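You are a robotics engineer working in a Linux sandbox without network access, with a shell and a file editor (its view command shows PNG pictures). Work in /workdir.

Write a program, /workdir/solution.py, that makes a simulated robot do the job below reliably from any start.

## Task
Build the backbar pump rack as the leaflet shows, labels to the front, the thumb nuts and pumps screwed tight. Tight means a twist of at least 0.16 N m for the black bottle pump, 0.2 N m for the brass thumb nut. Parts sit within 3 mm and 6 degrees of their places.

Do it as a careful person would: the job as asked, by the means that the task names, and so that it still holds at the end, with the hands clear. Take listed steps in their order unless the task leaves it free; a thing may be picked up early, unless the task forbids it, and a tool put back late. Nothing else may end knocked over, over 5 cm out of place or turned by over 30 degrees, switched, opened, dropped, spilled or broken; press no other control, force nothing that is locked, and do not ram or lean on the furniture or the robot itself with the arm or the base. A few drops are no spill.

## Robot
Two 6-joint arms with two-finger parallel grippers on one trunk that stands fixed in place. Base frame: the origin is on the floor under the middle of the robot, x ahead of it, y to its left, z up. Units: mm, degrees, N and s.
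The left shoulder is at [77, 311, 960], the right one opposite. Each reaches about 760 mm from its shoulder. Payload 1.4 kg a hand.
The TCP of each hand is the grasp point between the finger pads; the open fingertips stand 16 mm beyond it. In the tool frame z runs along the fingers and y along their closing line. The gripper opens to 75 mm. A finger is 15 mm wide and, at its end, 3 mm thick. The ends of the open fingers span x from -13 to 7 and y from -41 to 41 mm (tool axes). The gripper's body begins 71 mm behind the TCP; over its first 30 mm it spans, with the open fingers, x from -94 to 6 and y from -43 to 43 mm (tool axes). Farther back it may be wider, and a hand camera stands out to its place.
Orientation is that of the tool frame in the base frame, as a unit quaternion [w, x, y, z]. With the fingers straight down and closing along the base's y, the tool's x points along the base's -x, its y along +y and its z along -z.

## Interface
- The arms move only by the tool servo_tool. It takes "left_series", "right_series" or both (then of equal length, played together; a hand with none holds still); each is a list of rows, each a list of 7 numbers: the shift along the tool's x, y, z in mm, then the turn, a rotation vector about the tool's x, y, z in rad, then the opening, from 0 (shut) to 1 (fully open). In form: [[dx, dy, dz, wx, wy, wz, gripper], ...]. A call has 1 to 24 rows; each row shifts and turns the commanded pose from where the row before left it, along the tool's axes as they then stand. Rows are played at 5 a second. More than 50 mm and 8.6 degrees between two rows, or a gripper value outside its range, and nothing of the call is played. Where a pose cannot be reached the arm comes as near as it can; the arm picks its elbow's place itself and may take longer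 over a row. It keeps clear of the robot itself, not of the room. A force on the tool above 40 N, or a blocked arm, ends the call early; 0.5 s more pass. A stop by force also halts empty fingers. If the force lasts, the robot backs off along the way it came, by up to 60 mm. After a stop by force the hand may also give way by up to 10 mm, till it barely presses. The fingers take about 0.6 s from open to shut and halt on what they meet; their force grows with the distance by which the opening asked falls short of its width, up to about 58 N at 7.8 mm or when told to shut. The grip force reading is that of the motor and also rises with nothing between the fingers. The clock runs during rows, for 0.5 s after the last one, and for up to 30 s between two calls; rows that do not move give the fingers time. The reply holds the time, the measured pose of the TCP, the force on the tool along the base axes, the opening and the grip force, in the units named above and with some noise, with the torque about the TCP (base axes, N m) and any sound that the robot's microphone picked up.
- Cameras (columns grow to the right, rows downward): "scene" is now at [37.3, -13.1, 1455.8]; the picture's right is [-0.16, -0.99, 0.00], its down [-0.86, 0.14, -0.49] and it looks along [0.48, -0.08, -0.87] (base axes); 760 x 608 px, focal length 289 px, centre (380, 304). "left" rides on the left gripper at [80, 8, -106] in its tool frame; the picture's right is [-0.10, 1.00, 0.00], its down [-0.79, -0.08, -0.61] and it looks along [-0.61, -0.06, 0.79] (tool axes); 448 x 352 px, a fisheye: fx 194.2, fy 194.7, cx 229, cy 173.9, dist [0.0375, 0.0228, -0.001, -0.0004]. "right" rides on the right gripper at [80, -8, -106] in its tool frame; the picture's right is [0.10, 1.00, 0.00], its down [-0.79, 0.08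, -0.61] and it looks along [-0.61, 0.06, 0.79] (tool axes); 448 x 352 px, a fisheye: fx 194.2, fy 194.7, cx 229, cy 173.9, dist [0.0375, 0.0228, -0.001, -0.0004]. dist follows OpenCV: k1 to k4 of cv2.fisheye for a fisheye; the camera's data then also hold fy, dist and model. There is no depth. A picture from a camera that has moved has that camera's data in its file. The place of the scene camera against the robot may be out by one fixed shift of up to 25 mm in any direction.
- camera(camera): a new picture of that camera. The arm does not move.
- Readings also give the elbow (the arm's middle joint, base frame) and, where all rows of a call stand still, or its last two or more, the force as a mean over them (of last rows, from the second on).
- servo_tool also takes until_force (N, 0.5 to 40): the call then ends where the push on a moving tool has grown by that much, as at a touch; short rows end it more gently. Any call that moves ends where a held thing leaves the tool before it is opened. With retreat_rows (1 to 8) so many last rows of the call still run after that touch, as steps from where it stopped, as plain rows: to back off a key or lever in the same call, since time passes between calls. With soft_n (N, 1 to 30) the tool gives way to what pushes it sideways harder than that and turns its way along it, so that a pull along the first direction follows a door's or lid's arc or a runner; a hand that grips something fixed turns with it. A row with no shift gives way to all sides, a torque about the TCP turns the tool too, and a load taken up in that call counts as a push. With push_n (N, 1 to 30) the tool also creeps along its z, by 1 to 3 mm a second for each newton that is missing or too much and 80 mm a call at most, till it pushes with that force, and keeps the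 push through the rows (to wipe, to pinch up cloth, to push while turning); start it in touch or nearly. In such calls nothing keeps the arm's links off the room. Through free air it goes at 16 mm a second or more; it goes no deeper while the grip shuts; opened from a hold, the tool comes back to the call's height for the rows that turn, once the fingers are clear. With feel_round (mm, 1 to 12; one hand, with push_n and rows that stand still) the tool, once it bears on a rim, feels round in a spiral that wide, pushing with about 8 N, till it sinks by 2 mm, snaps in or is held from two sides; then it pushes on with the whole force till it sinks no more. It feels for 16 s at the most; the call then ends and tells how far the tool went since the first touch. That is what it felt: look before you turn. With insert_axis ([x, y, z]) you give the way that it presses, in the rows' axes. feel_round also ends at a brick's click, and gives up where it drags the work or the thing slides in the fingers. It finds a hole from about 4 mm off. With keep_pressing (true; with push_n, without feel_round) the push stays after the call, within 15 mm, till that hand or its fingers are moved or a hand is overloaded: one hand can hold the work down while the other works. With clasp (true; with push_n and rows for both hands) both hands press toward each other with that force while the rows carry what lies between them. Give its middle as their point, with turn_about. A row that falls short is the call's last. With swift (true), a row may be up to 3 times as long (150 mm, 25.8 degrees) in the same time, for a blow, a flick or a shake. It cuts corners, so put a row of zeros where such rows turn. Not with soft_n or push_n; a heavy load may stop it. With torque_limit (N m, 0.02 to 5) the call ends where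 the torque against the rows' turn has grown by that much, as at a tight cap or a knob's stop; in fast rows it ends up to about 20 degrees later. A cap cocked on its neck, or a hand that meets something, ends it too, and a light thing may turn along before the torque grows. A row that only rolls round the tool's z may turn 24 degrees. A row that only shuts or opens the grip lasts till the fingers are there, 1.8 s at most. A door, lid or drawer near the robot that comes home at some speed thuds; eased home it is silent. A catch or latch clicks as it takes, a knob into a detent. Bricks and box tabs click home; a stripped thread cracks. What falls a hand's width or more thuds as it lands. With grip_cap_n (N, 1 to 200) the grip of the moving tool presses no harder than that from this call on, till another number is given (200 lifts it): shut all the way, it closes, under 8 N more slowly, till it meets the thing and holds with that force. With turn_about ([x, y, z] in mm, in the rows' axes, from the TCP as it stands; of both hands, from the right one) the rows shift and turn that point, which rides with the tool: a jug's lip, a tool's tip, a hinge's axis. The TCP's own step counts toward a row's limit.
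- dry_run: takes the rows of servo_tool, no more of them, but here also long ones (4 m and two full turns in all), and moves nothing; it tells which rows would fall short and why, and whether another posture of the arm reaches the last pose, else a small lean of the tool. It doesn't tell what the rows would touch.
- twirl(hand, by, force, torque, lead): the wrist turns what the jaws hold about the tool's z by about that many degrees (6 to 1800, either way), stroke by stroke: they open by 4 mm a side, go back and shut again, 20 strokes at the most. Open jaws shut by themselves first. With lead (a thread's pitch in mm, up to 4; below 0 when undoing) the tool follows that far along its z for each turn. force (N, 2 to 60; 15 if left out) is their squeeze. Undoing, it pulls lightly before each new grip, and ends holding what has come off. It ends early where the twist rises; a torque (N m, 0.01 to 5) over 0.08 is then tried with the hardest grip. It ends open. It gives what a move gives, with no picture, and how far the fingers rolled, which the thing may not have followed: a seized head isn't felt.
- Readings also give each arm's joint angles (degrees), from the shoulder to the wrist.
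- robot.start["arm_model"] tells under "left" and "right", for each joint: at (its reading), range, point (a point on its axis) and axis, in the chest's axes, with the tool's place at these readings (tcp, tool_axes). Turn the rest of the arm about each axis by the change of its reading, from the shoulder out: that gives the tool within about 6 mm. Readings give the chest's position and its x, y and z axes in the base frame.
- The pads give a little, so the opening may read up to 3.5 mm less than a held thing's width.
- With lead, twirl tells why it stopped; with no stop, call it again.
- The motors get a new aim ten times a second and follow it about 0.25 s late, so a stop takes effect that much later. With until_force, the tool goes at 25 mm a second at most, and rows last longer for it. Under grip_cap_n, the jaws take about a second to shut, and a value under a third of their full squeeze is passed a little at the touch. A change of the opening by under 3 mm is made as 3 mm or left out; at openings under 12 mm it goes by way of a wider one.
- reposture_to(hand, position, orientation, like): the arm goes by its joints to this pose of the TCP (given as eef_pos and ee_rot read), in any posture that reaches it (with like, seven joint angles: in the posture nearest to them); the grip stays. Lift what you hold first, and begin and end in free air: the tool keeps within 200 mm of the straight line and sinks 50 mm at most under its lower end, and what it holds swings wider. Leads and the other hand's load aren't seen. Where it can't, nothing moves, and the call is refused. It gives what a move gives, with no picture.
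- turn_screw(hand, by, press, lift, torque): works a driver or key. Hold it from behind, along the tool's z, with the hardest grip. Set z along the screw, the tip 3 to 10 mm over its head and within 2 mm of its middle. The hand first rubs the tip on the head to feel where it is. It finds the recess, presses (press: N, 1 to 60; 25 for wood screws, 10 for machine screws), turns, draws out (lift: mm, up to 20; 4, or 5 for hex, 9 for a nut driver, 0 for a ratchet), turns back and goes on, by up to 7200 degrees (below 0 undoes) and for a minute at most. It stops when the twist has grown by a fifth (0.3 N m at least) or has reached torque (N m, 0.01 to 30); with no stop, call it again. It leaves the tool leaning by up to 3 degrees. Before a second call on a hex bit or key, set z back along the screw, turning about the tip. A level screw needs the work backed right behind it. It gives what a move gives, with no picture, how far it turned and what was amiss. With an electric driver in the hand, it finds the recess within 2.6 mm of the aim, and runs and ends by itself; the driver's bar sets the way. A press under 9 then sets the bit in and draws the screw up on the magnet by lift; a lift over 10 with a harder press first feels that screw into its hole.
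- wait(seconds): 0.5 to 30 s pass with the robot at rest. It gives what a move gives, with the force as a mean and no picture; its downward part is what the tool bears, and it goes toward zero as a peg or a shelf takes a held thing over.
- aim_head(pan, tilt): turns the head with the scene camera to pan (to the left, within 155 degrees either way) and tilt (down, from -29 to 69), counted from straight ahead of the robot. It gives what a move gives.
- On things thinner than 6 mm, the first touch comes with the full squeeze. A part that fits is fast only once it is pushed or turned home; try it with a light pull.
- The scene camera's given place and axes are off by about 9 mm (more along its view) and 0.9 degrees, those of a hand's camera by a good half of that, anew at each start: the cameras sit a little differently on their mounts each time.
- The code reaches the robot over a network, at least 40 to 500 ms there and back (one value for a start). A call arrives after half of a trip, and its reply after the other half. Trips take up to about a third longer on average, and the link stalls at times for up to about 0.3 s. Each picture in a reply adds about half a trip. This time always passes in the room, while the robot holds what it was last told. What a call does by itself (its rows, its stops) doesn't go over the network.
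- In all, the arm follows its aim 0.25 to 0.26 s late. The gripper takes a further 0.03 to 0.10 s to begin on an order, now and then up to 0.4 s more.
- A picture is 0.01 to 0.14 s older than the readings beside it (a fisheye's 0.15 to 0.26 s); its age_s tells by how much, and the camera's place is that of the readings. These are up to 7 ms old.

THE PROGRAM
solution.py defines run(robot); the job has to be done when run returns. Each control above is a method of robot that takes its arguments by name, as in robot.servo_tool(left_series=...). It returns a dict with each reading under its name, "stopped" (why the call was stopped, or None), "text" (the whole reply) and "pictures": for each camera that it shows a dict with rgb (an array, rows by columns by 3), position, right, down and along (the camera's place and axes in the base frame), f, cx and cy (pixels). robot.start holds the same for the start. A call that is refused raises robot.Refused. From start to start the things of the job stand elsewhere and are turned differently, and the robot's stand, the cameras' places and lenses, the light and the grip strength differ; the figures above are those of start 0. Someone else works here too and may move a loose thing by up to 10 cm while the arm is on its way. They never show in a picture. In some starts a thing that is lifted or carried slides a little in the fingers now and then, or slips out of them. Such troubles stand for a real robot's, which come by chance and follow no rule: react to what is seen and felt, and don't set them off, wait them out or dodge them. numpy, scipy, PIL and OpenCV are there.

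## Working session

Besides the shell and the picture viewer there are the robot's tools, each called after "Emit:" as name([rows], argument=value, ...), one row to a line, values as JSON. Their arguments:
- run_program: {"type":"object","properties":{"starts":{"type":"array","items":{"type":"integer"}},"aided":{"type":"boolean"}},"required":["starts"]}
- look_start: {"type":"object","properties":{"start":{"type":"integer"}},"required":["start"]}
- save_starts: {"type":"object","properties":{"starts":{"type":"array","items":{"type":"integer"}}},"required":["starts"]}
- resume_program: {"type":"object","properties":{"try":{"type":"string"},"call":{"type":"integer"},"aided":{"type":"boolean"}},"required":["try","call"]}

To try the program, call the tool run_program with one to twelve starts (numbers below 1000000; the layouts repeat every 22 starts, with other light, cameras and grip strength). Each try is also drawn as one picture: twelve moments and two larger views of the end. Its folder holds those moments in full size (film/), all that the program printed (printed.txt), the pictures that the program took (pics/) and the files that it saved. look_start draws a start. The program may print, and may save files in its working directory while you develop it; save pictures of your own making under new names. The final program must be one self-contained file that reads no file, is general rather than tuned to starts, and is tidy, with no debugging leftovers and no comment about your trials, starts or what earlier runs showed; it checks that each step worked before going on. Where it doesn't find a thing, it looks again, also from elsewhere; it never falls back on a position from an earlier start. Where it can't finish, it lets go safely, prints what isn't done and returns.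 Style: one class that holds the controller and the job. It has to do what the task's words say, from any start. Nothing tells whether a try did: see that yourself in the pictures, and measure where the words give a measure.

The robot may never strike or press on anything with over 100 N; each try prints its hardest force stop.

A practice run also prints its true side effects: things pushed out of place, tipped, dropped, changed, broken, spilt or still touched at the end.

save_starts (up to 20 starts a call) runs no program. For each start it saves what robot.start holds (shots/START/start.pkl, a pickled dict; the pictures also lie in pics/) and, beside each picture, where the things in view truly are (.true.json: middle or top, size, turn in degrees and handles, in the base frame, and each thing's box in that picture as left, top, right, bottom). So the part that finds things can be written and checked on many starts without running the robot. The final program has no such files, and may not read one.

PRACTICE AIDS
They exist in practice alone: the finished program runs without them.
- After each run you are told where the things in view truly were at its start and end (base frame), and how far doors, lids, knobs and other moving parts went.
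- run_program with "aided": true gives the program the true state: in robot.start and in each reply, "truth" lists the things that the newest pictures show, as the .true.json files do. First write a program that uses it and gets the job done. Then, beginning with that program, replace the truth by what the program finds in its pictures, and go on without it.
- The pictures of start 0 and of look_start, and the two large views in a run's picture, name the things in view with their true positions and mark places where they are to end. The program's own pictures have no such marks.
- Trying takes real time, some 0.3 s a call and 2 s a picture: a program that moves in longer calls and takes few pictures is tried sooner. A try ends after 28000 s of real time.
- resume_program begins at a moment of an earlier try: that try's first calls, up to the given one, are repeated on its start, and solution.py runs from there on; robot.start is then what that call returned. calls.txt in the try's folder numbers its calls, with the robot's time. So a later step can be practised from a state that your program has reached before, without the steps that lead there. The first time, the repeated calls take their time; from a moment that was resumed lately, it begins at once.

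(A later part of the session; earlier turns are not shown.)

```bash
cd /workdir; cat src/40_fitting.py src/45_grips.py
```

```text
# ------------------------------------------------------------------ fitting shapes to pictures

BLOOM = 0.58  # pixels by which a bright face eats into a black one


def ramp(value, start, end):
    return np.clip((value - start) / (end - start), 0, 1)


def likeness(rgb, colour):
    """How well pixels go with a colour, from 0 to 1."""
    red, green, blue = np.moveaxis(np.log(rgb.astype(np.float32) + 6), -1, 0)
    warm, cool = red - green, blue - green
    if colour == "purple":
        return ramp(cool, -0.05, 0.25) * ramp(warm, 0.08, 0.22)
    if colour == "green":
        return ramp(warm, 0.0, -0.25) * ramp(cool, -0.1, -0.25)
    if colour == "orange":
        return ramp(warm - cool, 0.72, 1.0) * ramp(warm, 0.27, 0.35)
    if colour == "tan":
        return ramp(warm - cool, 0.4, 0.68)
    if colour == "brass":
        return np.maximum(ramp(cool + 1.5 * warm, -0.1, -0.3) * ramp(warm, -0.15, -0.05), 0.5 * ramp(green, 5.4, 5.5))
    if colour == "wood":
        return ramp(warm - cool, 0.25, 0.45)
    grey = ramp(np.hypot(warm, cool), 0.3, 0.17)
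    if colour == "black":
        return ramp(green, 4.9, 4.4) * np.maximum(grey, ramp(green, 4.1, 3.6))
    return grey * (ramp(green, 4.3, 4.9) if colour == "white" else ramp(green, 3.7, 4.2))


def hidden(points, eye, planes, own=False):
    """Whether solids lie between points and the eye; own solids don't hide what lies in them."""
    if not len(planes) or not len(points):
        return np.zeros(len(points), bool)
    flat = planes.reshape(-1, 4).astype(np.float32)
    outside = points.astype(np.float32) @ flat[:, :3].T - flat[:, 3]
    rate = unit(eye - points).astype(np.float32) @ flat[:, :3].T
    meet = (-outside / np.where(np.abs(rate) < 1e-6, 1e-6, rate)).reshape(len(points), *planes.shape[:2])
    entering = (rate <= -1e-6).reshape(meet.shape)
    enter, leave = np.where(entering, meet, -1e6).max(2), np.where(entering, 1e6, meet).min(2)
    distance = np.linalg.norm(eye - points, axis=1, keepdims=True)
    return np.any((enter < leave) & ((enter if own else leave) > 0.8) & (enter < distance) & (leave < distance), 1)


def contour(part, view, blockers):
    """The part's edges that the view should show: points, pixels, outward pixel normals, pixels per mm."""
    samples, eye = part.shape.samples, view.pose[:3, 3]
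    direction, face, other = (samples[:, i:i + 3] @ part.pose[:3, :3].T for i in (3, 6, 9))
    axis, radius = apply(part.pose, samples[:, :3]), samples[:, 12]
    out = unit(np.cross(direction, eye - axis))
    out *= np.where(np.sum(out * (face * (radius[:, None] >= 0) + other), 1, keepdims=True) < 0, -1, 1)
    facing = [np.sum(f * unit(eye - axis - radius[:, None] * f), 1) for f in (face, other)]
    shows = np.select([radius > 0, radius < 0], [facing[0] * facing[1] <= 0, facing[0] > 0.25], np.maximum(*facing) > 0.05)
    slope = np.clip(radius / np.linalg.norm(np.cross(direction, eye - axis), axis=1), 0, 0.9)[:, None]
    toward = unit(eye - axis - direction * np.sum(direction * (eye - axis), 1, keepdims=True))
    points = axis + radius[:, None] * (out * np.sqrt(1 - slope ** 2) + toward * slope)
    pixels = view.project(points)
    index = np.flatnonzero(shows & view.inside(pixels))
    index = index[~hidden(points[index], eye, part.planes(-0.3), own=True)]
    others = [b.planes(-0.3) for b in blockers if b is not part] + [view.blind]
    index = index[~hidden(points[index], eye, np.concatenate(others))]
    points, pixels = points[index], pixels[index]
    motion = np.stack([view.project(points + 0.05 * e) - pixels for e in np.eye(3)], -1) / 0.05
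    along = np.einsum("nij,nj->ni", motion, direction[index])
    normal = unit(along[:, ::-1] * [1, -1])
    gain = np.einsum("ni,nij->nj", normal, motion)
    sign = np.where(np.sum(gain * out[index], 1, keepdims=True) < 0, -1, 1)
    return index, points, pixels, normal * sign, gain * sign


def edge_strength(view, pixels, normal, reach, colour):
    """How much of an edge there is at half-pixel steps across each sample."""
    steps = np.arange(-2 * reach - 4, 2 * reach + 5)[None, :, None] / 2
    across = (pixels[:, None] + steps * normal[:, None]).astype(np.float32)
    along = (normal[:, None, ::-1] * [1, -1]).astype(np.float32)
    rgb = view.rgb.astype(np.float32)
    profile = sum(cv2.remap(rgb, across + k * along, None, cv2.INTER_CUBIC, borderMode=cv2.BORDER_REPLICATE)
                  for k in (-1.1, 0, 1.1)).clip(0) / 3
    slope = 2 * np.sqrt(np.mean(ndimage.gaussian_filter1d(profile, 1.1, axis=1, order=1) ** 2, 2))[:, 4:-4]
    peak = np.ones(slope.shape, bool)
    peak[:, [0, -1]] = False
    peak[:, 1:-1] = (slope[:, 1:-1] >= slope[:, :-2]) & (slope[:, 1:-1] > slope[:, 2:])
    before, after = np.roll(slope, 1, 1), np.roll(slope, -1, 1)
    place = steps[:, 4:-4, 0] + 0.25 * (before - after) / np.minimum(before + after - 2 * slope, -1e-6)
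    light = profile.mean(2) + 1
    place += BLOOM * (light[:, 7:-1] - light[:, 1:-7]) / (light[:, 7:-1] + light[:, 1:-7])
    gate = likeness(profile, "tan" if colour == "orange" else colour) if colour else np.ones(light.shape)
    gate = (0.15 + 0.85 * np.maximum(gate[:, 1:-7], gate[:, 2:-6])) * view.inside(across[:, 4:-4])
    return np.where(peak, place, 0), peak * gate * slope ** 2 / (slope ** 2 + 7 ** 2) * (slope > 2.5)


def fit(loose, parts, views, blockers=(), rounds=3):
    """Moves what is loose till the parts' edges lie on those in the views.

    loose lists groups as (parts or views, the frame they move in, spread of that twist).
    Gives for each part the share and the number of its samples that were found, and the twists' doubt.
    """
    spread = np.concatenate([group[2] for group in loose]) + 1e-4
    state, random = np.zeros(len(spread)), np.random.default_rng(0)
    for stage in range(rounds):
        sights = [(part, view, *contour(part, view, list(parts) + list(blockers))) for part in parts for view in views]
        sights = [s for s in sights if len(s[2])]
        if not sights:
            return np.zeros(len(parts)), np.zeros(len(parts)), spread
        slope = np.concatenate([np.hstack([
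            (any(part is m for m in members) - any(view is m for m in members))
            * np.c_[gain @ frame[:3, :3], np.radians(np.cross(points - frame[:3, 3], gain)) @ frame[:3, :3]]
            for members, frame, _ in loose]) for part, view, _, points, _, _, gain in sights])
        width = np.percentile(np.linalg.norm(slope * spread, axis=1), 80) if stage == 0 else 0
        reach = int(np.clip(2.5 * width + 3, 3 if stage > 1 else 5, 40))
        place, strength = map(np.concatenate, zip(*[
            edge_strength(view, pixels, normal, reach, part.shape.colour) for part, view, _, _, pixels, normal, _ in sights]))
        step = search(slope, strength, spread, width, random) if width > 0.8 else np.zeros(len(spread))
        for blur in (1.2, 1.0, 0.8, 0.6, 0.5, 0.5):
            miss = place - (slope @ step)[:, None]
            belief = strength * np.exp(-0.5 * (miss / blur) ** 2)
            best = belief.argmax(1)[:, None]
            weight, miss = (np.take_along_axis(a, best, 1)[:, 0] for a in (belief, miss))
            normal = slope.T @ (weight[:, None] * slope) + np.diag(spread ** -2)
            step += np.linalg.solve(normal, slope.T @ (weight * miss) - (state + step) / spread ** 2)
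        state += step
        for (members, frame, _), twist in zip(loose, step.reshape(-1, 6)):
            for member in members:
                member.pose = frame @ from_twist(twist) @ inverse(frame) @ member.pose
    owner = np.concatenate([np.full(len(s[2]), [p is s[0] for p in parts].index(True)) for s in sights])
    found = np.bincount(owner, (strength * (np.abs(place - (slope @ step)[:, None]) < 0.9)).max(1), len(parts))
    return found / np.maximum(np.bincount(owner, minlength=len(parts)), 1), found, np.sqrt(np.diag(np.linalg.inv(normal)))


def search(slope, strength, spread, width, random):
    """The step that puts most samples on edges, by drawing ever closer round the best so far."""
    rows = random.permutation(len(slope))[:400]
    slope, strength, middle = slope[rows], strength[rows], strength.shape[1] // 2
    steps, scale = random.normal(size=(1500, len(spread))) * spread, 1.0
    while True:
        blur = max(0.7, 0.3 * width * scale)
        table = strength.copy()
        for k in range(1, int(5 * blur)):
            near = strength[:, k:], strength[:, :-k]
            for into, source in zip((table[:, :-k], table[:, k:]), near):
                np.maximum(into, source * np.exp(-0.125 * (k / blur) ** 2), out=into)
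        table[:, [0, -1]] = table.mean(1, keepdims=True)
        column = np.clip(np.rint(2 * steps @ slope.T).astype(int) + middle, 0, 2 * middle)
        score = table[np.arange(len(rows)), column].sum(1) - np.sum((steps / spread) ** 2, 1) * len(rows) / 400
        best = steps[np.argsort(-score)[:25]]
        if width * scale < 0.5:
            return best[0]
        scale *= 0.55
        steps = np.r_[best, np.repeat(best, 24, 0) + random.normal(size=(600, len(spread))) * spread * scale * 0.5]


def grid(*axes):
    return np.array(list(itertools.product(*map(np.atleast_1d, axes))), float)


@functools.cache
def template(shape):
    """Points within a shape, and points in a band round it, by which to know it from above."""
    if shape is SHAPES["rack"]:
        along, across = np.linspace(-128, 128, 14), np.linspace(-68, 68, 7)
        return grid(across, along, 8), np.r_[grid(across, (-146, 146), 8), grid((-88, 110), along, 8)]
    if shape is SHAPES["leaflet"]:
        tip, heights = turn(1, LEAFLET_LEAN), (30, 90, 150, 280)
        return (apply(tip, grid(0, np.linspace(-198, 198, 9), heights)),
                apply(tip, np.r_[grid(0, (-224, 224), heights), grid(0, np.linspace(-198, 198, 6), 325)]))
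    random = np.random.default_rng(0)
    bounds = shape.bounds[shape.bounds[:, 1, 2] > 1]
    low, high = bounds[:, 0].min(0), bounds[:, 1].max(0)
    flat = high[2] < 30
    points = random.uniform(low - [10, 10, 0], high + [10, 10, 0], (6000, 3))
    points[:, 2] = min(high[2], 12) - 1 if flat else np.clip(np.round(points[:, 2] / 15) * 15, 15, high[2] - 4)
    outside = (points @ shape.solids[..., :3].transpose(0, 2, 1) - shape.solids[:, None, :, 3]).max(2).min(0)
    within = np.all((points[:, :2] > low[:2]) & (points[:, :2] < high[:2]), 1)
    return points[within if flat else outside < 0][:80], points[~within & (outside > 3)][:80]


def guesses(views, shape, height, known, middle, reach, yaws, count=4, cell=4):
    """The likeliest upright poses of a shape at a height, by its colour in what the known parts leave of the views."""
    inner, outer = (points + height * Z for points in template(shape))
    margin = int(np.linalg.norm(np.r_[inner, outer][:, :2], axis=1).max() / cell) + 2
    size = (2 * np.asarray(reach) / cell).astype(int) + 1
    xs, ys = (middle[i] - reach[i] + cell * np.arange(-margin, size[i] + margin) for i in (0, 1))
    masks = [(likeness(view.rgb, shape.colour), view.open_sight(known)) for view in views]

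    @functools.cache
    def level(z):
        cells = np.stack(np.broadcast_arrays(xs[:, None], ys, z), -1).astype(np.float32)
        total, weights = 0.01, 0.1
        for view, (like, clear) in zip(views, masks):
            pixels = view.project(cells).astype(np.float32)
            weight = cv2.remap(clear, pixels, None, cv2.INTER_NEAREST) * 1e5 / np.sum((cells - view.pose[:3, 3]) ** 2, -1)
            total, weights = total + weight * cv2.remap(like, pixels, None, cv2.INTER_LINEAR), weights + weight
        return (total / weights).astype(np.float32)

    def mean_at(points):
        cells = np.rint(points[:, :2] / cell).astype(int) + margin
        return sum(level(round(z))[i:i + size[0], j:j + size[1]] for (i, j), z in zip(cells, points[:, 2])) / len(points)

    score = np.array([mean_at(apply(turn(2, yaw), inner)) - mean_at(apply(turn(2, yaw), outer)) for yaw in yaws])
    found, apart = [], int(24 / cell)
    for _ in range(count):
        k, i, j = np.unravel_index(score.argmax(), score.shape)
        found.append((score[k, i, j], flat_pose(xs[i + margin], ys[j + margin], height, yaws[k])))
        score[:, max(i - apart, 0):i + apart + 1, max(j - apart, 0):j + apart + 1] = -1
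    return found


# ------------------------------------------------------------------ how parts are handled

PAD = np.array([0, 0, 8.0])  # the middle of the fingers' pads; a tilted finger ends about 10 lower
TILTS, ROUND = np.r_[-25, np.arange(15, 86, 5.0)], np.arange(-180, 180, 7.5)


# A point of a part for the middle of the pads, the azimuths of the tool, the part's width there, how much
# wider the fingers open, a penalty, and by how much the whole hand leans about the part's y.
Hold = collections.namedtuple("Hold", "point azimuths width play penalty lean", defaults=(0, 0))


class Handling:
    """The grips for a kind of part, and the heights by which it is taken and put.

    lift takes the part clear of where it lies, depth is the way from the mouth of its place to its seat, and
    slack its room in that mouth. over is the height of what else it passes above the mouth, tail how far it
    reaches below its origin, fall how far above its seat it may be let go, and aside how far it has to be
    drawn back for the camera to see past it. short is by how much it is aimed short of its place, and
    slide how far it may slide in the fingers. A part with a thread has a torque, a pitch and so many turns.
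    """

    def __init__(self, holds, lift, depth, slack, force, tilt=42, past=0.0, stands=True, over=0.0, tail=0.0,
                 fall=4.0, aside=0.0, short=0.4, slide=7.0, torque=None, pitch=None, turns=0):
        self.lift, self.depth, self.slack, self.force, self.stands = lift, depth, slack, force, stands
        self.over, self.tail, self.fall, self.aside, self.short, self.slide = over, tail, fall, aside, short, slide
        self.torque, self.pitch, self.turns = torque, pitch, turns
        rows = np.array([(*hold.point, azimuth, angle, *hold[2:]) for hold in holds for azimuth in hold.azimuths for angle in TILTS])
        x, y, z, azimuths, tilts, self.widths, plays, penalties, leans = rows.T
        self.grips = shift(x, y, z) @ turn(1, leans) @ turn(2, azimuths) @ shift(past) @ pointing(0, tilts) @ shift(*-PAD)
        self.openings, self.penalties = self.widths + plays, penalties + ((tilts - tilt) / 17) ** 2


ALONG = (-90, 90)
HANDLING = {
    "bottle": Handling([Hold((0, 0, 112), ROUND, 23, 22), Hold((0, 0, 112), ROUND, 23, 9, 6)],
                       30, BLOCK_TOP - BASE_TOP, 1.5, 45, past=4, fall=8),
    "keeper": Handling([Hold((0, y, 7.2 - abs(lean) / 7), ALONG, 40, 12, abs(y) / 25 + abs(lean) / 10, lean)
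                        for y in (-108, -36, 0, 36, 108) for lean in (-15, -8, 0, 8, 15)],
                       25, STUD_TOP - POST_TOP, 1.1, 50, tilt=35, stands=False,
                       over=BASE_TOP + NECK_TOP - STUD_TOP, fall=7, aside=65),
    "nut": Handling([Hold((0, 0, 12.5), ROUND, 25.5, 16)], 25, STUD_TOP - POST_TOP - PLATE, 1.0, 50,
                    short=1.1, slide=3.5, torque=0.32, pitch=1, turns=6.3),
    "pump": Handling([Hold((0, 0, 13.2), ROUND, 32, 16)], TUBE + 12, NECK_TOP - COLLAR_SEAT, 1.2, 45,
                     stands=False, tail=TUBE, short=0.7, torque=0.27, pitch=3, turns=3),
    "pan": Handling([Hold((0, side * 98.5, 14.7), (0, 180), 2.5, 9, 3) for side in (-1, 1)]
                    + [Hold((side * 23.2, y, 14.7), ALONG, 2.5, 9, abs(y) / 40) for side in (-1, 1) for y in (-60, -30, 0, 30, 60)]
                    + [Hold((0, y, 14.7), ALONG, 49, 9, abs(y) / 40 - 2) for y in (-70, -40, 0, 40, 70)], 25, 9, 1.7, 40),
    "grate": Handling([Hold((0, 0, 22.5), ROUND, 12.4, 16)], 25, 13.6, 1.7, 40),
    "tag": Handling([Hold((0, 0, 27), (0,), 50, 12), Hold((0, 0, 27), ALONG, 5, 12, 5)], 25, RAIL_TOP - BASE_TOP, 0.8, 25, stands=False),
}


def kind_of(name):
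    return next(kind for kind in HANDLING if kind in name)


FIRST_TWIST = 45.0  # by which a thread is started
STEP = 7.5  # between the grips round a part
RAISED = shift(z=8)  # open fingers go round a part this much higher, over its neighbours
JITTER = (0.25, 0.25, 0.25, 0.05, 0.05, 0.05)  # how far one picture's camera may be from where it is reckoned
PLAY = (0.3, 0.3, 0.1, 0.05, 0.05, 0.15)  # how far a part may have shifted in the rack since the last picture
Plan = collections.namedtuple("Plan", "name hand grip width opening goal worth")


def copy_of(part):
    return Part(part.name, part.shape, part.pose)


def landing_spots(how):
    """Where to try a part, ahead of and beside the middle of its place, the likeliest first.

    The camera judges distance worst, and a part that is pressed on a rim slides ahead by itself.
    """
    spots = grid(1.3 * np.arange(-3, 4), 1.0 * np.arange(-2, 3)) * max(how.slack, 1)
    spots = spots[np.argsort(np.linalg.norm(spots / [1.7, 1], axis=1) + 0.01 * spots[:, 0])]
    return np.r_[spots[:1], spots[:5], spots[:19]] - [how.short, 0]


def nozzle_zone(tool):
    """The angles from straight ahead between which a pump's nozzle is in the way of a closing finger."""
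    return 1.37 * (180 - lean_of(tool)) - 14, 150


def first_grip(tools, pump):
    """The first of some tool poses, but for the last, at which the fingers close clear of a pump's nozzle."""
    ahead, (low, high) = (inverse(pump) @ tools[:-1])[:, :3, 2], nozzle_zone(tools[0])
    angle = np.abs(np.degrees(np.arctan2(ahead[:, 1], -ahead[:, 0])))
    return np.minimum(angle - low, high - angle).clip(0).argmin()


def assembly_steps():
    """For each step of the leaflet: the like parts that will do, the part that takes one, and its seats on that."""
    either_way, any_way = turn(2, np.array([0, 180])), turn(2, np.arange(0, 360, 30))
    row = list(zip(COLOURS, (PITCH, 0, -PITCH)))
    rolled = np.concatenate([shift(POCKET_X, 0, POST_TOP + roll / 4) @ turn(1, -roll) @ either_way for roll in (0, 6)])
    return [*(([f"{colour} bottle"], "rack", shift(POCKET_X, y, BASE_TOP) @ either_way) for colour, y in row),
            (["keeper"], "rack", rolled),
            *((["nut 1", "nut 2"], "rack", shift(POCKET_X, y, POST_TOP + PLATE) @ any_way) for y in (POST_Y, -POST_Y)),
            *((["pump 1", "pump 2", "pump 3"], f"{COLOURS[i]} bottle", shift(z=COLLAR_SEAT)[None]) for i in (2, 1, 0)),
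            (["pan"], "rack", shift(PAN_X, 0, BASE_TOP) @ either_way),
            (["grate"], "pan", shift(z=2) @ either_way),
            *(([f"{colour} tag"], "rack", shift(SLOT_X, y, BASE_TOP)[None]) for colour, y in row)]
```

```bash
cd /workdir; cat src/50_control.py
```

```text
# ------------------------------------------------------------------ the robot

TABLE_HEIGHT = 740.0
PARKED = np.array([-60.0, 0, 88, 80, 90, 0])
STANDOFF = 45.0
# Where each hand takes its first pictures: bearing from the rack's, distance, height, azimuth, tilt, roll.
TOUR = ((45, 250, 270, -15, 5, 0), (38, 370, 270, -50, 35, 20), (28, 460, 280, -50, 50, -15),
        (12, 445, 300, 10, 55, 25), (5, 340, 270, 35, 20, -20), (-14, 330, 260, 35, 10, 25),
        (-7, 490, 270, 55, 45, 0), (6, 510, 250, 0, 35, -25), (20, 330, 330, -20, 40, 0))


class Trouble(Exception):
    """A step that did not work; it may be tried again."""


class Stopped(Trouble):
    """A move that the robot has ended early."""


class Friction:
    """Learns by how much an arm's joints trail their commands, and which way each last moved."""

    def __init__(self):
        self.edges, self.heading = FRICTION.copy(), np.zeros(6)

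    def lead(self, side):
        """The command's lead for joints on the verge of going back (side -1) or forth (1), or in between."""
        return self.edges[0] + (side + 1) / 2 * (self.edges[1] - self.edges[0])

    def side(self, trailing):
        return np.clip(2 * (trailing - self.edges[0]) / np.maximum(self.edges[1] - self.edges[0], 0.2) - 1, -1, 1)

    def learn(self, trailing, moving):
        miss = np.clip(trailing - self.lead(self.heading), -0.6, 0.6) * moving
        self.edges = np.clip(self.edges + miss * (0.2 + np.outer([-0.1, 0.1], self.heading)), FRICTION - 0.6, FRICTION + 0.6)


class RackBuilder:
    """Poses are in the rack's frame, with z = 0 on the table, once the survey has found the rack."""

    def __init__(self, robot):
        self.robot, self.reply = robot, robot.start
        self.aim = {hand: self.read_pose(hand) for hand in SIDE}
        self.opening = dict.fromkeys(SIDE, OPEN)
        self.base = {hand: shift(z=-TABLE_HEIGHT) for hand in SIDE}
        self.zeros = {hand: np.zeros(6) for hand in SIDE}
        self.mount = {hand: inverse(self.aim[hand]) @ View(robot.start["pictures"][hand]).pose for hand in SIDE}
        self.friction = {hand: Friction() for hand in SIDE}
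        self.parts, self.held, self.built = {}, dict.fromkeys(SIDE), ["rack"]
        self.tried, self.vacated, self.lost = [], [], set()

    # -------------------------------------------------------------- where the hands are

    def read_pose(self, hand):
        pose = shift(*self.reply[f"{hand}_eef_pos"])
        pose[:3, :3] = Rotation.from_quat(self.reply[f"{hand}_ee_rot"], scalar_first=True).as_matrix()
        return pose

    def gap(self, hand):
        return self.reply[f"{hand}_opening"]

    def read_joints(self, hand):
        """The joint angles that agree best with the readings of both the joints and the pose."""
        joints, read = np.delete(self.reply[f"{hand}_joint angles"], 2), self.read_pose(hand)
        pose = forward(hand, joints)
        slope, miss = jacobian(hand, joints, pose[:3, 3]), np.r_[read[:3, 3] - pose[:3, 3], to_twist(read @ inverse(pose))[3:]]
        return joints + np.linalg.solve(slope.T @ slope + np.eye(6), slope.T @ miss)

    def trailing(self, hand):
        return solve_arm(hand, self.aim[hand])[0] - self.read_joints(hand)

    def link_angles(self, hand):
        """Joint readings with bending and backlash added, but without the errors of the joints' zeros."""
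        joints = self.read_joints(hand)
        return joints + sag(hand, joints) - BACKLASH * self.friction[hand].heading

    def joints(self, hand):
        return self.link_angles(hand) + self.zeros[hand]

    def tool(self, hand, joints=None):
        return self.base[hand] @ forward(hand, self.joints(hand) if joints is None else joints)

    def reach(self, hand, poses):
        """Joint angles for poses of the tool, and how much the arm has to spare there."""
        joints, spare = solve_arm(hand, inverse(self.base[hand]) @ poses)
        read = joints - self.zeros[hand]
        return joints, np.minimum(spare, 2 * np.minimum(read - JOINT_MIN, JOINT_MAX - read).min(-1))

    def look(self, hand):
        view = View(self.robot.camera(camera=hand)["pictures"][hand], hand)
        view.joints, view.opening, view.mount = self.link_angles(hand), self.gap(hand), self.mount[hand]
        view.pose = self.tool(hand) @ view.mount
        return view

    # -------------------------------------------------------------- moving

    def play(self, hand, aims, openings=None, **options):
        """Sends commanded poses, one a row, with the opening in mm for each; tells whether all were within reach."""
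        openings = np.broadcast_to(self.opening[hand] if openings is None else openings, len(aims))
        rows, stretch, reached = [], 3 if options.get("swift") else 1, True
        for aim, opening in zip(aims, openings):
            for pose in between(self.aim[hand], aim, 48 * stretch, 8.3 * stretch):
                twist = to_twist(inverse(self.aim[hand]) @ pose)
                twist *= np.abs(twist * [1, 1, 1, 10, 10, 10]).max() > 0.08  # only a row of zeros waits for the fingers
                step, spin = twist[:3].round(1), np.radians(twist[3:]).round(4)  # as fine as the robot takes them
                rows.append([*step.tolist(), *spin.tolist(), float(np.clip(opening / OPEN, 0, 1))])
                self.aim[hand] = self.aim[hand] @ from_twist(np.r_[step, np.degrees(spin)])
        for i in range(0, len(rows), 24):
            try:
                self.reply = self.robot.servo_tool(**{f"{hand}_series": rows[i:i + 24]}, **options)
            except self.robot.Refused as refusal:
                self.resync(hand)
                raise Trouble(f"a move of the {hand} arm was refused: {refusal}") from None
            self.opening[hand] = OPEN * rows[i:i + 24][-1][6]
            reached &= "out of reach" not in self.reply["text"]
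            if self.reply["stopped"]:
                reason = self.reply["stopped"]
                self.resync(hand)
                raise Stopped(f"the {hand} arm {reason}")
        if not reached:
            self.resync(hand)
        return reached

    def drive(self, hand, path, free=True, **options):
        """Takes the joints along a path of true angles, each led by its friction; free says that nothing is touched.

        A joint that is to stand still gets a command in the middle of its friction, which holds it best.
        """
        friction, read = self.friction[hand], self.read_joints(hand)
        steps = np.diff(np.r_[[self.joints(hand)], path], axis=0)
        side = friction.side(self.trailing(hand)) * steps.any(0)
        heading, run, commands = friction.heading, np.zeros(6), []
        for joints, step in zip(path, steps):
            side, heading = (np.clip(state + step / 0.12, -1, 1) for state in (side, heading))
            run = np.clip(run + step / 0.3, -1, 1)
            commands.append(joints - self.zeros[hand] - sag(hand, joints) + BACKLASH * heading + friction.lead(side))
        free &= self.play(hand, forward(hand, np.clip(commands, JOINT_MIN - 1, JOINT_MAX + 1)), **options)
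        for _ in range(3):
            if free and np.abs(self.trailing(hand)).max() > 2:  # the arm may still be on its way
                self.play(hand, [self.aim[hand]] * 2)
        moving = (np.abs(run) > 0.9) & (run * side > 0.8)
        friction.heading = np.where(moving, np.sign(run), np.clip(friction.heading + (self.read_joints(hand) - read) / BACKLASH, -1, 1))
        self.note_drive(hand, path, run, side, free)
        if free and np.abs(self.trailing(hand)).max() > 3.5:
            lag = to_twist(inverse(self.read_pose(hand)) @ self.aim[hand])
            self.resync(hand)
            if np.linalg.norm(lag[:3]) > 14 or np.linalg.norm(lag[3:]) > 3.5:
                raise Trouble(f"something holds the {hand} arm up")
        elif free and np.abs(self.trailing(hand)).max() < 2:
            friction.learn(self.trailing(hand), moving)

    def note_drive(self, *a):
        pass

    def follow(self, hand, poses, **options):
        joints, spare = self.reach(hand, np.asarray(poses))
        if spare.min() < -5:
            raise Trouble(f"the {hand} arm can't reach that far")
        self.drive(hand, joints, **options)

    def resync(self, hand):
        """Makes the arm's command known again."""
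        for joints in (self.read_joints(hand) + self.friction[hand].lead(0), self.read_joints(hand)):
            pose = self.aim[hand] = forward(hand, np.clip(joints, JOINT_MIN, JOINT_MAX))
            quaternion = Rotation.from_matrix(pose[:3, :3]).as_quat(scalar_first=True)
            with contextlib.suppress(self.robot.Refused):
                self.reply = self.robot.reposture_to(hand=hand, position=pose[:3, 3].tolist(), orientation=quaternion.tolist())
                return

    def glide(self, hand, goal, step=12, **options):
        self.follow(hand, between(self.tool(hand), goal, step, 6), **options)

    def swing(self, hand, joints):
        """Goes by the joints, through air that is known to be free."""
        start = self.joints(hand)
        count = int(np.abs(joints - start).max() / 4.5) + 2
        self.drive(hand, np.linspace(start, joints, count)[1:])

    def slopes(self, hand, spot):
        """The shift of a spot (tool frame) and the turn of the tool, per degree of each joint."""
        joints = self.joints(hand)
        return np.kron(np.eye(2), self.base[hand][:3, :3]) @ jacobian(hand, joints, apply(forward(hand, joints), spot))

    def nudge(self, hand, steps):
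        """Moves single joints by small steps, each with a run-up from above or from the side that it last came from."""
        way = np.where([1, 0, 0, 0, 1, 1] * (self.friction[hand].heading < 0), -1, 1)
        start = way * np.minimum(way * steps - RUN_UP, 0) * (steps != 0)
        self.drive(hand, self.joints(hand) + start + np.outer([0, 0, 0.4, 0.7, 0.88, 1], steps - start))

    def settle(self, hand, goal, spot, enough, hover=0.0, length=0.0):
        """Trims joints till a spot (tool frame) is where the goal pose has it; gives the miss that is left.

        With hover the spot stays that high, at the place from which a dip takes it there.
        length is that of a part whose ends have to be in place too.
        """
        weights = np.array([1, 1, 0.7, 0.12, 0.12, 0.08]) + np.radians(length) * np.array([0, 0, 0, 0.1, 0, 0.5])
        for trial in range(9):
            slope, tool = self.slopes(hand, spot), self.tool(hand)
            miss = np.r_[apply(goal, spot) - apply(tool, spot), to_twist(goal @ inverse(tool))[3:]]
            rise, height = slope[2], -miss[2]
            if hover:
                slope, miss = slope - np.outer(slope[:, 1], rise / rise[1]), miss + slope[:, 1] * height / rise[1]
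            error = np.linalg.norm(weights * miss)
            steps = best_steps(weights[:, None] * slope, weights * miss) * (error > enough * (1 + trial / 8))
            if hover and not -5.5 < height + rise @ steps - hover < 7:
                steps[1] = (hover - height - rise @ steps) / rise[1]
            self.say("  settle", trial, height, miss, steps)
            if trial == 8 or not steps.any():
                return error
            self.nudge(hand, steps)

    def dip(self, hand, spot, depth):
        """Lowers a spot (tool frame) by the shoulder joint alone, or lifts it."""
        shares = np.linspace(0, 1, int(max(depth / 2.5, -depth / 5)) + 2)[1:]
        step = np.eye(6)[1] * -depth / self.slopes(hand, spot)[2, 1]
        self.drive(hand, self.joints(hand) + np.outer(shares, step), free=depth < 0)

    def set_opening(self, hand, opening, **options):
        self.play(hand, [self.aim[hand]], opening, **options)

    # -------------------------------------------------------------- keeping clear

    def obstacles(self, hand, without=()):
        other = next(h for h in SIDE if h != hand)
        away = list(without) + [self.held[hand] and self.held[hand].name]
        return ([part for name, part in self.parts.items() if name not in away]
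                + [Part("other hand", gripper_shape(round(self.gap(other)), 20), self.tool(other))])

    def riding(self, hand, opening=None):
        """The gripper and what it holds, in the tool's frame."""
        opening = max(self.gap(hand), self.opening[hand]) if opening is None else opening
        return [Part("gripper", gripper_shape(round(opening), 4), np.eye(4))] + [p for p in [self.held[hand]] if p]

    def arm_gap(self, hand, joints, obstacles):
        """The gap between the obstacles and the forearm with the link that follows it."""
        elbow, knee, wrist = (apply(self.base[hand], frame[:3, 3]) for frame in links(hand, joints)[2:5])
        points = np.r_[np.linspace(elbow, knee, 6)[2:], np.linspace(knee, wrist, 3)[1:]]
        return depth_in(points, np.concatenate([p.planes() for p in obstacles])) - 42

    def detours(self, hand, pose):
        """Joint angles for the pose and for poses above it, drawn back toward the shoulder."""
        back = unit((apply(self.base[hand], shoulder(hand)) - pose[:3, 3]) * [1, 1, 0])
        found = [self.reach(hand, pose)[0]]
        for lift, pull in ((30, 0), (70, 0), (120, 0), (170, 0), (30, 50), (80, 60), (140, 60), (200, 70), (150, 140), (260, 150)):
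            joints, spare = self.reach(hand, shift(*(lift * Z + pull * back)) @ pose @ turn(1, np.array([0, -8, -16])))
            found += list(joints[spare > 3][:1])
        return found

    def travel(self, hand, goal):
        """Takes the hand to a pose by the shortest way found that keeps clear of everything."""
        moving, obstacles, start = self.riding(hand), self.obstacles(hand), self.tool(hand)
        ends = np.array([start, goal])
        room = clearance(moving, ends, obstacles)
        stops = self.detours(hand, start), self.detours(hand, goal)

        def length(a, b):
            return np.abs(b - a) @ [9, 8, 7, 3.5, 3, 2] / 1.8

        @functools.cache
        def leg(a, b):
            a, b = stops[a[0]][a[1]], stops[b[0]][b[1]]
            path = np.linspace(a, b, int(length(a, b) / 9) + 2)[1:]
            poses = self.tool(hand, path)
            apart = np.linalg.norm(poses[:, None, :3, 3] - ends[:, :3, 3], axis=2)
            gaps = clearance(moving, poses, obstacles)
            return path, gaps, np.min(gaps - np.minimum(18, np.min(room - 1.5 + 0.25 * apart, 1)))

        routes = sorted(itertools.product(range(len(stops[0])), range(len(stops[1]))), key=lambda r: sum(
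            map(length, (stops[0][0], stops[0][r[0]], stops[1][r[1]]), (stops[0][r[0]], stops[1][r[1]], stops[1][0]))))
        best, margin = None, -12
        for i, j in routes:
            legs = [((0, 0), (0, i)), ((1, j), (1, 0)), ((0, i), (1, j))]
            if all(leg(*pair)[2] > margin for pair in legs):
                best, margin = [leg(*legs[k]) for k in (0, 2, 1)], min(leg(*pair)[2] for pair in legs)
                if margin >= 0:
                    break
        if best is None or min(b[1].min() for b in best) < min(1, room.min() - 2):
            raise Trouble(f"no free way for the {hand} hand")
        path, gaps = (np.concatenate([b[k] for b in best]) for k in (0, 1))
        path, gaps = np.r_[[stops[0][0]], path], np.r_[room[0], gaps]
        strides = np.r_[0, np.maximum(length(path[:-1], path[1:]), 1e-3)]
        covered = np.cumsum(strides)
        speed = np.minimum(np.clip(1.6 * ndimage.minimum_filter1d(gaps, 3), 10, 40), 10 + np.minimum(covered, covered[-1] - covered))
        clock = np.cumsum(strides / speed)
        ticks = np.linspace(0, clock[-1], int(clock[-1]) + 2)[1:]
        self.drive(hand, np.transpose([np.interp(ticks, clock, column) for column in path.T]))

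    def park(self, hand):
        self.travel(hand, self.tool(hand, PARKED))

    # -------------------------------------------------------------- calibration

    def camera_pose(self, hand, link_angles, errors):
        seat = shift(*shoulder(hand)) @ from_twist(errors[12:]) @ shift(*-shoulder(hand))
        return self.base[hand] @ seat @ forward(hand, link_angles + errors[:6]) @ self.mount[hand] @ from_twist(errors[6:12])

    def find_mount(self, hand, views):
        """Seats the camera on its gripper by the outline of the fingers, which all views share."""
        steady = copy.copy(views[0])
        steady.rgb = np.percentile([view.rgb for view in views], 60, axis=0).astype(np.uint8)
        steady.pose, steady.mount = self.mount[hand], None
        fingers = Part("fingers", finger_outline(), np.eye(4))
        share = fit([([steady], shift(*steady.pose[:3, 3]), [5, 4, 5, 0.4, 0.4, 0.4])], [fingers], [steady])[0]
        if share[0] < 0.5:
            raise Trouble(f"the {hand} camera doesn't see its fingers")
        self.mount[hand] = steady.pose
        for view in views:
            view.pose, view.mount = self.tool(hand, view.joints) @ steady.pose, steady.pose

    def calibrate(self, views):
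        """Finds the errors of the joints' zeros and of the seats from features that the pictures share."""
        features = [find_features(view, ndimage.binary_erosion(view.open_sight(), iterations=3)) for view in views]
        matches = {(i, j): match_features(features[i][1], features[j][1])
                   for i, j in itertools.combinations(range(len(views)), 2)
                   if views[i].pose[:3, 2] @ views[j].pose[:3, 2] > 0.5}
        count, own = len(views), {"left": slice(0, 18), "right": slice(18, 36)}
        spread = np.r_[ERROR_SPREAD, ERROR_SPREAD, np.tile([0.3, 0.3, 0.3, 0.06, 0.06, 0.06], count)]
        state = np.zeros(len(spread))
        for tolerance in (0.12, 0.05, 0.015, 0.006):
            points, *sightings = landmarks(views, [f[0] for f in features], matches, tolerance)
            if len(points) < 100:
                raise Trouble("the hand cameras see too little to calibrate the arms")
            for _ in range(6):
                slope = np.c_[np.zeros((6 * count, 36)), np.eye(6 * count)]
                for i, view in enumerate(views):
                    first, *nudged = (self.camera_pose(view.hand, view.joints, state[own[view.hand]] + nudge)
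                                      for nudge in np.r_[np.zeros((1, 18)), 0.01 * np.eye(18)])
                    slope[6 * i:6 * i + 6, own[view.hand]] = np.transpose([to_twist(inverse(first) @ p) for p in nudged]) / 0.01
                normal, pull, follow, self.error = reduce_bundle(views, points, *sightings)
                step = np.linalg.solve(slope.T @ normal @ slope + np.diag(spread ** -2), slope.T @ pull - state / spread ** 2)
                state, points = state + step, follow(slope @ step)
                for view, twist in zip(views, state[36:].reshape(-1, 6)):
                    view.pose = self.camera_pose(view.hand, view.joints, state[own[view.hand]]) @ from_twist(twist)
        for hand in SIDE:
            errors = state[own[hand]]
            self.base[hand] = self.base[hand] @ shift(*shoulder(hand)) @ from_twist(errors[12:]) @ shift(*-shoulder(hand))
            self.zeros[hand], self.mount[hand] = errors[:6], self.mount[hand] @ from_twist(errors[6:12])
        self.state, self.points = state, len(points)

    def take_tour(self, hand, aside=0.0):
        """Pictures of the table from high above it, in many postures; aside turns the whole tour inward."""
        middle = apply(self.base[hand], shoulder(hand)) * [1, 1, 0]
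        toward, side, views = np.degrees(np.arctan2(-middle[1], -middle[0])), SIDE[hand], []
        for bearing, distance, height, azimuth, tilt, roll in TOUR:
            pose = shift(*middle) @ turn(2, toward + side * (bearing - aside)) @ shift(distance, 0, height)
            self.swing(hand, self.reach(hand, pose @ pointing(side * azimuth, tilt) @ turn(2, roll))[0])
            views.append(self.look(hand))
        self.swing(hand, PARKED)
        return views
```

```bash
cd /workdir; cat src/60_survey.py src/80_job.py
```

```text
    # -------------------------------------------------------------- finding things

    def reframe(self, pose, views):
        """Makes a pose the origin."""
        for hand in SIDE:
            self.base[hand] = inverse(pose) @ self.base[hand]
        for thing in list(views) + list(self.parts.values()):
            thing.pose = inverse(pose) @ thing.pose

    def others(self, *names):
        return [part for name, part in self.parts.items() if name not in names]

    def blockers(self, *names):
        """What may hide the named parts."""
        return self.others(*names) + [TABLE]

    def find(self, name, views, height=0.0, middle=(40, 0), reach=(280, 440), yaws=None, least=0.0):
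        """Looks for a part that stands upright at a height, wherever no other part is."""
        shape, others = SHAPES[name.rstrip(" 123")], self.blockers(name)
        length, width = np.ptp(shape.skin, axis=0)[[1, 0]]
        yaws = np.arange(0, 180, 4 if length > 100 else 15 if length > 1.5 * width else 22.5) if yaws is None else yaws
        known = [part for part in others if part.shape.colour]
        best, most = None, least
        for score, pose in guesses(views, shape, height, known, middle, reach, yaws):
            part = Part(name, shape, pose)
            (share,), (count,), _ = fit([([part], pose, [3, 3, 1, 0, 0, 2 + 400 / length])], [part], views, others)
            core = apply(part.pose, template(shape)[0])
            free = all(depth_in(core, other.planes()) > -1 for other in known)
            if free and score > 0.08 and share > 0.18 and score * share > most:
                best, most = part, score * share
        if best is None:
            raise Trouble(f"the {name} is not in sight")
        self.parts[name] = best
        self.say("found", name, most, to_twist(best.pose))
        best.pose = flat_pose(*best.pose[:3, 3], wrap(yaw_of(best.pose), 180))
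        if "bottle" in name or "pump" in name:
            self.find_turn(best, views, np.arange(0, 180 if "bottle" in name else 360, 22.5))
        return best

    def find_turn(self, part, views, turns):
        """Tries turns of a part about its axis, for its label or its nozzle, and keeps the best."""
        trials = [Part(part.name, part.shape, pose) for pose in part.pose @ turn(2, turns)]
        spread, others = [1, 1, 0.5, 0, 0, turns[1] / 3], self.blockers(part.name)
        fits = [fit([([trial], trial.pose, spread)], [trial], views, others, 2) for trial in trials]
        score = [count[0] * share[0] for share, count, _ in fits]
        part.pose = trials[np.argmax(score)].pose

    def scene_view(self):
        view = View(self.robot.camera(camera="scene")["pictures"]["scene"])
        view.pose = self.base["left"] @ view.pose
        return view

    def set_support(self, name, carried, views):
        """Puts the stand or the holder under the row of three that it carries."""
        row = np.array([self.parts[n].pose[:2, 3] for n in carried])
        along = np.linalg.svd(row - row.mean(0))[2][0]
        pose = flat_pose(*row.mean(0), 0, wrap(np.degrees(np.arctan2(along[1], along[0])) - 90 * (name == "holder"), 180))
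        self.parts[name] = Part(name, SHAPES[name], pose)

    def survey(self):
        for hand in SIDE:
            self.swing(hand, PARKED)
            self.resync(hand)
        scene = self.scene_view()
        score, pose = guesses([scene], SHAPES["rack"], 0, [], (500, 0), (300, 600), np.arange(-60, 61, 5), 1, 6)[0]
        self.reframe(pose, [])
        tours = {hand: self.take_tour(hand) for hand in SIDE}
        for hand in SIDE:
            self.find_mount(hand, tours[hand])
        views = tours["left"] + tours["right"]
        self.calibrate(views)
        for aside in (8, -8):
            with contextlib.suppress(Trouble):
                return self.find_all(views)
            views += [view for hand in SIDE for view in self.take_tour(hand, aside)]
        self.find_all(views)

    def find_all(self, views):
        rack = Part("rack", SHAPES["rack"], guesses(views, SHAPES["rack"], 0, [], (0, 0), (70, 70), np.arange(-12, 13, 2), 1)[0][1])
        for spread in ([5, 5, 7, 0.5, 0.7, 1.5], [1, 1, 1, 0.5, 0.5, 0.5]):
            share = fit([([rack], rack.pose, spread)], [rack], views)[0][0]
        self.say("rack", share)
        if share < 0.4:
            raise Trouble("the rack is not in sight")
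        self.parts = {"rack": rack, "deck": Part("deck", SHAPES["deck"], self.base["right"])}
        self.reframe(rack.pose, views)
        self.find("leaflet", views, 0, (150, 0), (60, 120), np.arange(-12, 13, 3))
        pumps, tags = [f"pump {n}" for n in (1, 2, 3)], [f"{colour} tag" for colour in COLOURS]
        for name in pumps:
            self.find(name, views, STAND_TOP, yaws=np.arange(0, 360, 45))
        self.set_support("stand", pumps, views)
        for colour in COLOURS:
            self.find(f"{colour} bottle", views, yaws=np.arange(0, 90, 22.5))
        keeper = self.find("keeper", views, REST_TOP)
        self.parts["rest"] = Part("rest", SHAPES["rest"], keeper.pose @ shift(z=-REST_TOP))
        for name in ("pan", "grate"):
            self.find(name, views)
        for name in tags:
            self.find(name, views, HOLDER_FLOOR)
        self.set_support("holder", tags, views)
        holder = self.parts["holder"]
        fit([([holder], holder.pose, [2, 2, 0.5, 0, 0, 1.5])], [holder], views, self.blockers("holder"))
        for name in tags:
            slot = np.round(apply(inverse(holder.pose), self.parts[name].pose[:3, 3])[1] / PITCH)
            self.parts[name].pose = holder.pose @ shift(0, slot * PITCH, HOLDER_FLOOR)
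        for name in ("nut 1", "nut 2"):
            self.find(name, views, yaws=[0])
        for name, part in self.parts.items():
            if name not in ("rest", "rack", "deck", *tags):
                fit([([part], part.pose, [1.5, 1.5, 1, 0, 0, 2])], [part], views, self.blockers(name))

    def say(self, *words):
        pass

    # -------------------------------------------------------------- the job

    def fetch(self, names, host, seats):
        """Picks one of some like parts up by a grip that suits a seat, if need be after standing it elsewhere first."""
        how, parts, goals = HANDLING[kind_of(names[0])], [self.parts[name] for name in names], self.parts[host].pose @ seats
        plan = self.plan(parts, goals, how)
        relay = how.stands and (plan is None or plan.worth < -3) and self.plan_relay(parts, goals, how, plan)
        if relay:
            first, spot = relay
            self.take(first)
            self.set_down(first.hand, spot)
            plan = self.plan([self.parts[first.name]], goals, how)
        if plan is None:
            raise Trouble(f"no grip takes the {names[0]} to its place")
        self.take(plan)
        self.held[plan.hand].host, self.held[plan.hand].seat = host, seats[plan.goal]
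        return plan.hand

    def plan_relay(self, parts, goals, how, direct):
        """A plan that takes one of the parts to a free spot from which it gets to a goal more easily, and that spot."""
        flat, best, top = copy.copy(how), None, direct.worth + 6 if direct else -np.inf
        flat.depth, flat.torque = 0, None
        spots = [self.parts["rack"].pose @ shift(PAN_X, y, BASE_TOP) for y in (-45, 0, 45)] + self.vacated
        for part, spot in itertools.product(parts, spots):
            poses = spot @ turn(2, np.arange(0, 360, 45))
            poses = poses[clearance([Part("load", part.shape, shift(z=6))], poses, self.others(part.name), floor=False) > 5]
            first = self.plan([part], poses, flat)
            second = first and self.plan([Part(part.name, part.shape, poses[first.goal])], goals, how)
            if second and second.worth + min(first.worth, 0) / 4 > top:
                best, top = (first, poses[first.goal]), second.worth + min(first.worth, 0) / 4
        return best

    def place(self, hand, seat):
        """Sets the held part in its place and lets go of it."""
        part = self.held[hand]
        self.put(hand)
        self.release(hand)
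        part.seat, part.to_go = seat, 360 * part.how.turns - FIRST_TWIST
        self.built.append(part.name)
        self.vacated += [shift(*part.source[:2, 3])] * part.how.stands
        self.withdraw(hand)
        if not part.how.torque:
            part.pose = self.place_of(part)
            if not self.seated(part.name, [self.sight(hand, part.host)]):
                raise Trouble(f"the {part.name} doesn't sit in its place")

    def build(self, names, host, seats):
        """One step of the leaflet. After a trouble it goes on with a part that is still held well, or else looks the table over."""
        names, how = [name for name in names if name not in self.built], HANDLING[kind_of(names[0])]
        for attempt in range(8):
            try:
                hand = next((h for h in SIDE if attempt % 2 and self.holds(h) and self.held[h].seat is not None and not self.has_slid(h)), None)
                if hand:
                    self.lift_clear(hand)
                elif attempt:
                    self.recover([] if how.torque else names, attempt)
                if not any(name in self.built for name in names):
                    self.place(hand or self.fetch(names, host, seats), seats[0])
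                if how.torque:
                    self.screw(self.built[-1])
                return
            except Trouble as trouble:
                self.say("TROUBLE", trouble)
                self.mark(f"trouble {len(self.built)} {attempt}")
                last = trouble
        raise last

    def free_hand(self, hand):
        """Puts back what the hand still holds, and parks it."""
        held = self.held[hand]
        if self.holds(hand):
            self.lift_clear(hand)
            self.set_down(hand, held.source)
        elif np.abs(self.joints(hand) - PARKED).max() > 6:
            if held:
                held.pose, self.parts[held.name], self.held[hand] = held.source, held, None
                self.lost.add(held.name)
            if self.opening[hand] == 0:
                self.drive(hand, [self.joints(hand)] * 2, False, openings=[0, min(self.gap(hand) + 14, OPEN)])
            if clearance(self.riding(hand), [self.tool(hand)], self.obstacles(hand))[0] < 12:
                with contextlib.suppress(Trouble):
                    self.withdraw(hand)
        self.opening[hand] = self.gap(hand)
        self.park(hand)

    def find_again(self, names, views, heights):
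        """Looks for a part round where it was; the other parts named have gone with it."""
        old, riders = self.parts[names[0]].pose, [self.parts.pop(name) for name in names[1:]]
        for height, reach in itertools.product(heights, (140, 260)):
            with contextlib.suppress(Trouble):
                self.find(names[0], views, height, old[:2, 3], (reach, reach), least=0.06)
                self.lost.discard(names[0])
                break
        for rider in riders:
            rider.pose, self.parts[rider.name] = self.parts[names[0]].pose @ inverse(old) @ rider.pose, rider

    def recover(self, doubted, attempt):
        """Frees the hands and finds everything anew; doubted parts that were let go have to show in their places."""
        for hand in SIDE:
            self.free_hand(hand)
        views = [view for hand in SIDE for view in self.take_tour(hand, 8 * (attempt % 3 - 1))]
        if not self.match(self.built, views, (3, 3, 1, 0.1, 0.1, 1), (12, 12, 1, 0.1, 0.1, 5), least=0.45):
            self.find_again(self.built, views, [0])
        for name in doubted:
            if name in self.built and not self.seated(name, views):
                self.built.remove(name)
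        for name in [n for n in self.parts if n not in self.built and any(kind in n for kind in HANDLING)]:
            if name in self.lost or not self.match([name], views, (2, 2, 1, 0.2, 0.2, 2)):
                self.find_again([name], views, [self.parts[name].pose[2, 3], 0])

    def run(self):
        steps, trouble = assembly_steps(), None
        try:
            self.survey()
            while steps:
                self.build(*steps[0])
                del steps[0]
        except Trouble as error:
            trouble = error
        for hand, _ in itertools.product(SIDE if self.parts else (), range(2)):
            with contextlib.suppress(Trouble):
                self.free_hand(hand)
        if trouble:
            print(f"Stopped: {trouble}. Not done: {', '.join(names[0].rstrip(' 1') for names, _, _ in steps)}.")
        else:
            print("The rack is built.")


def run(robot):
    RackBuilder(robot).run()
```

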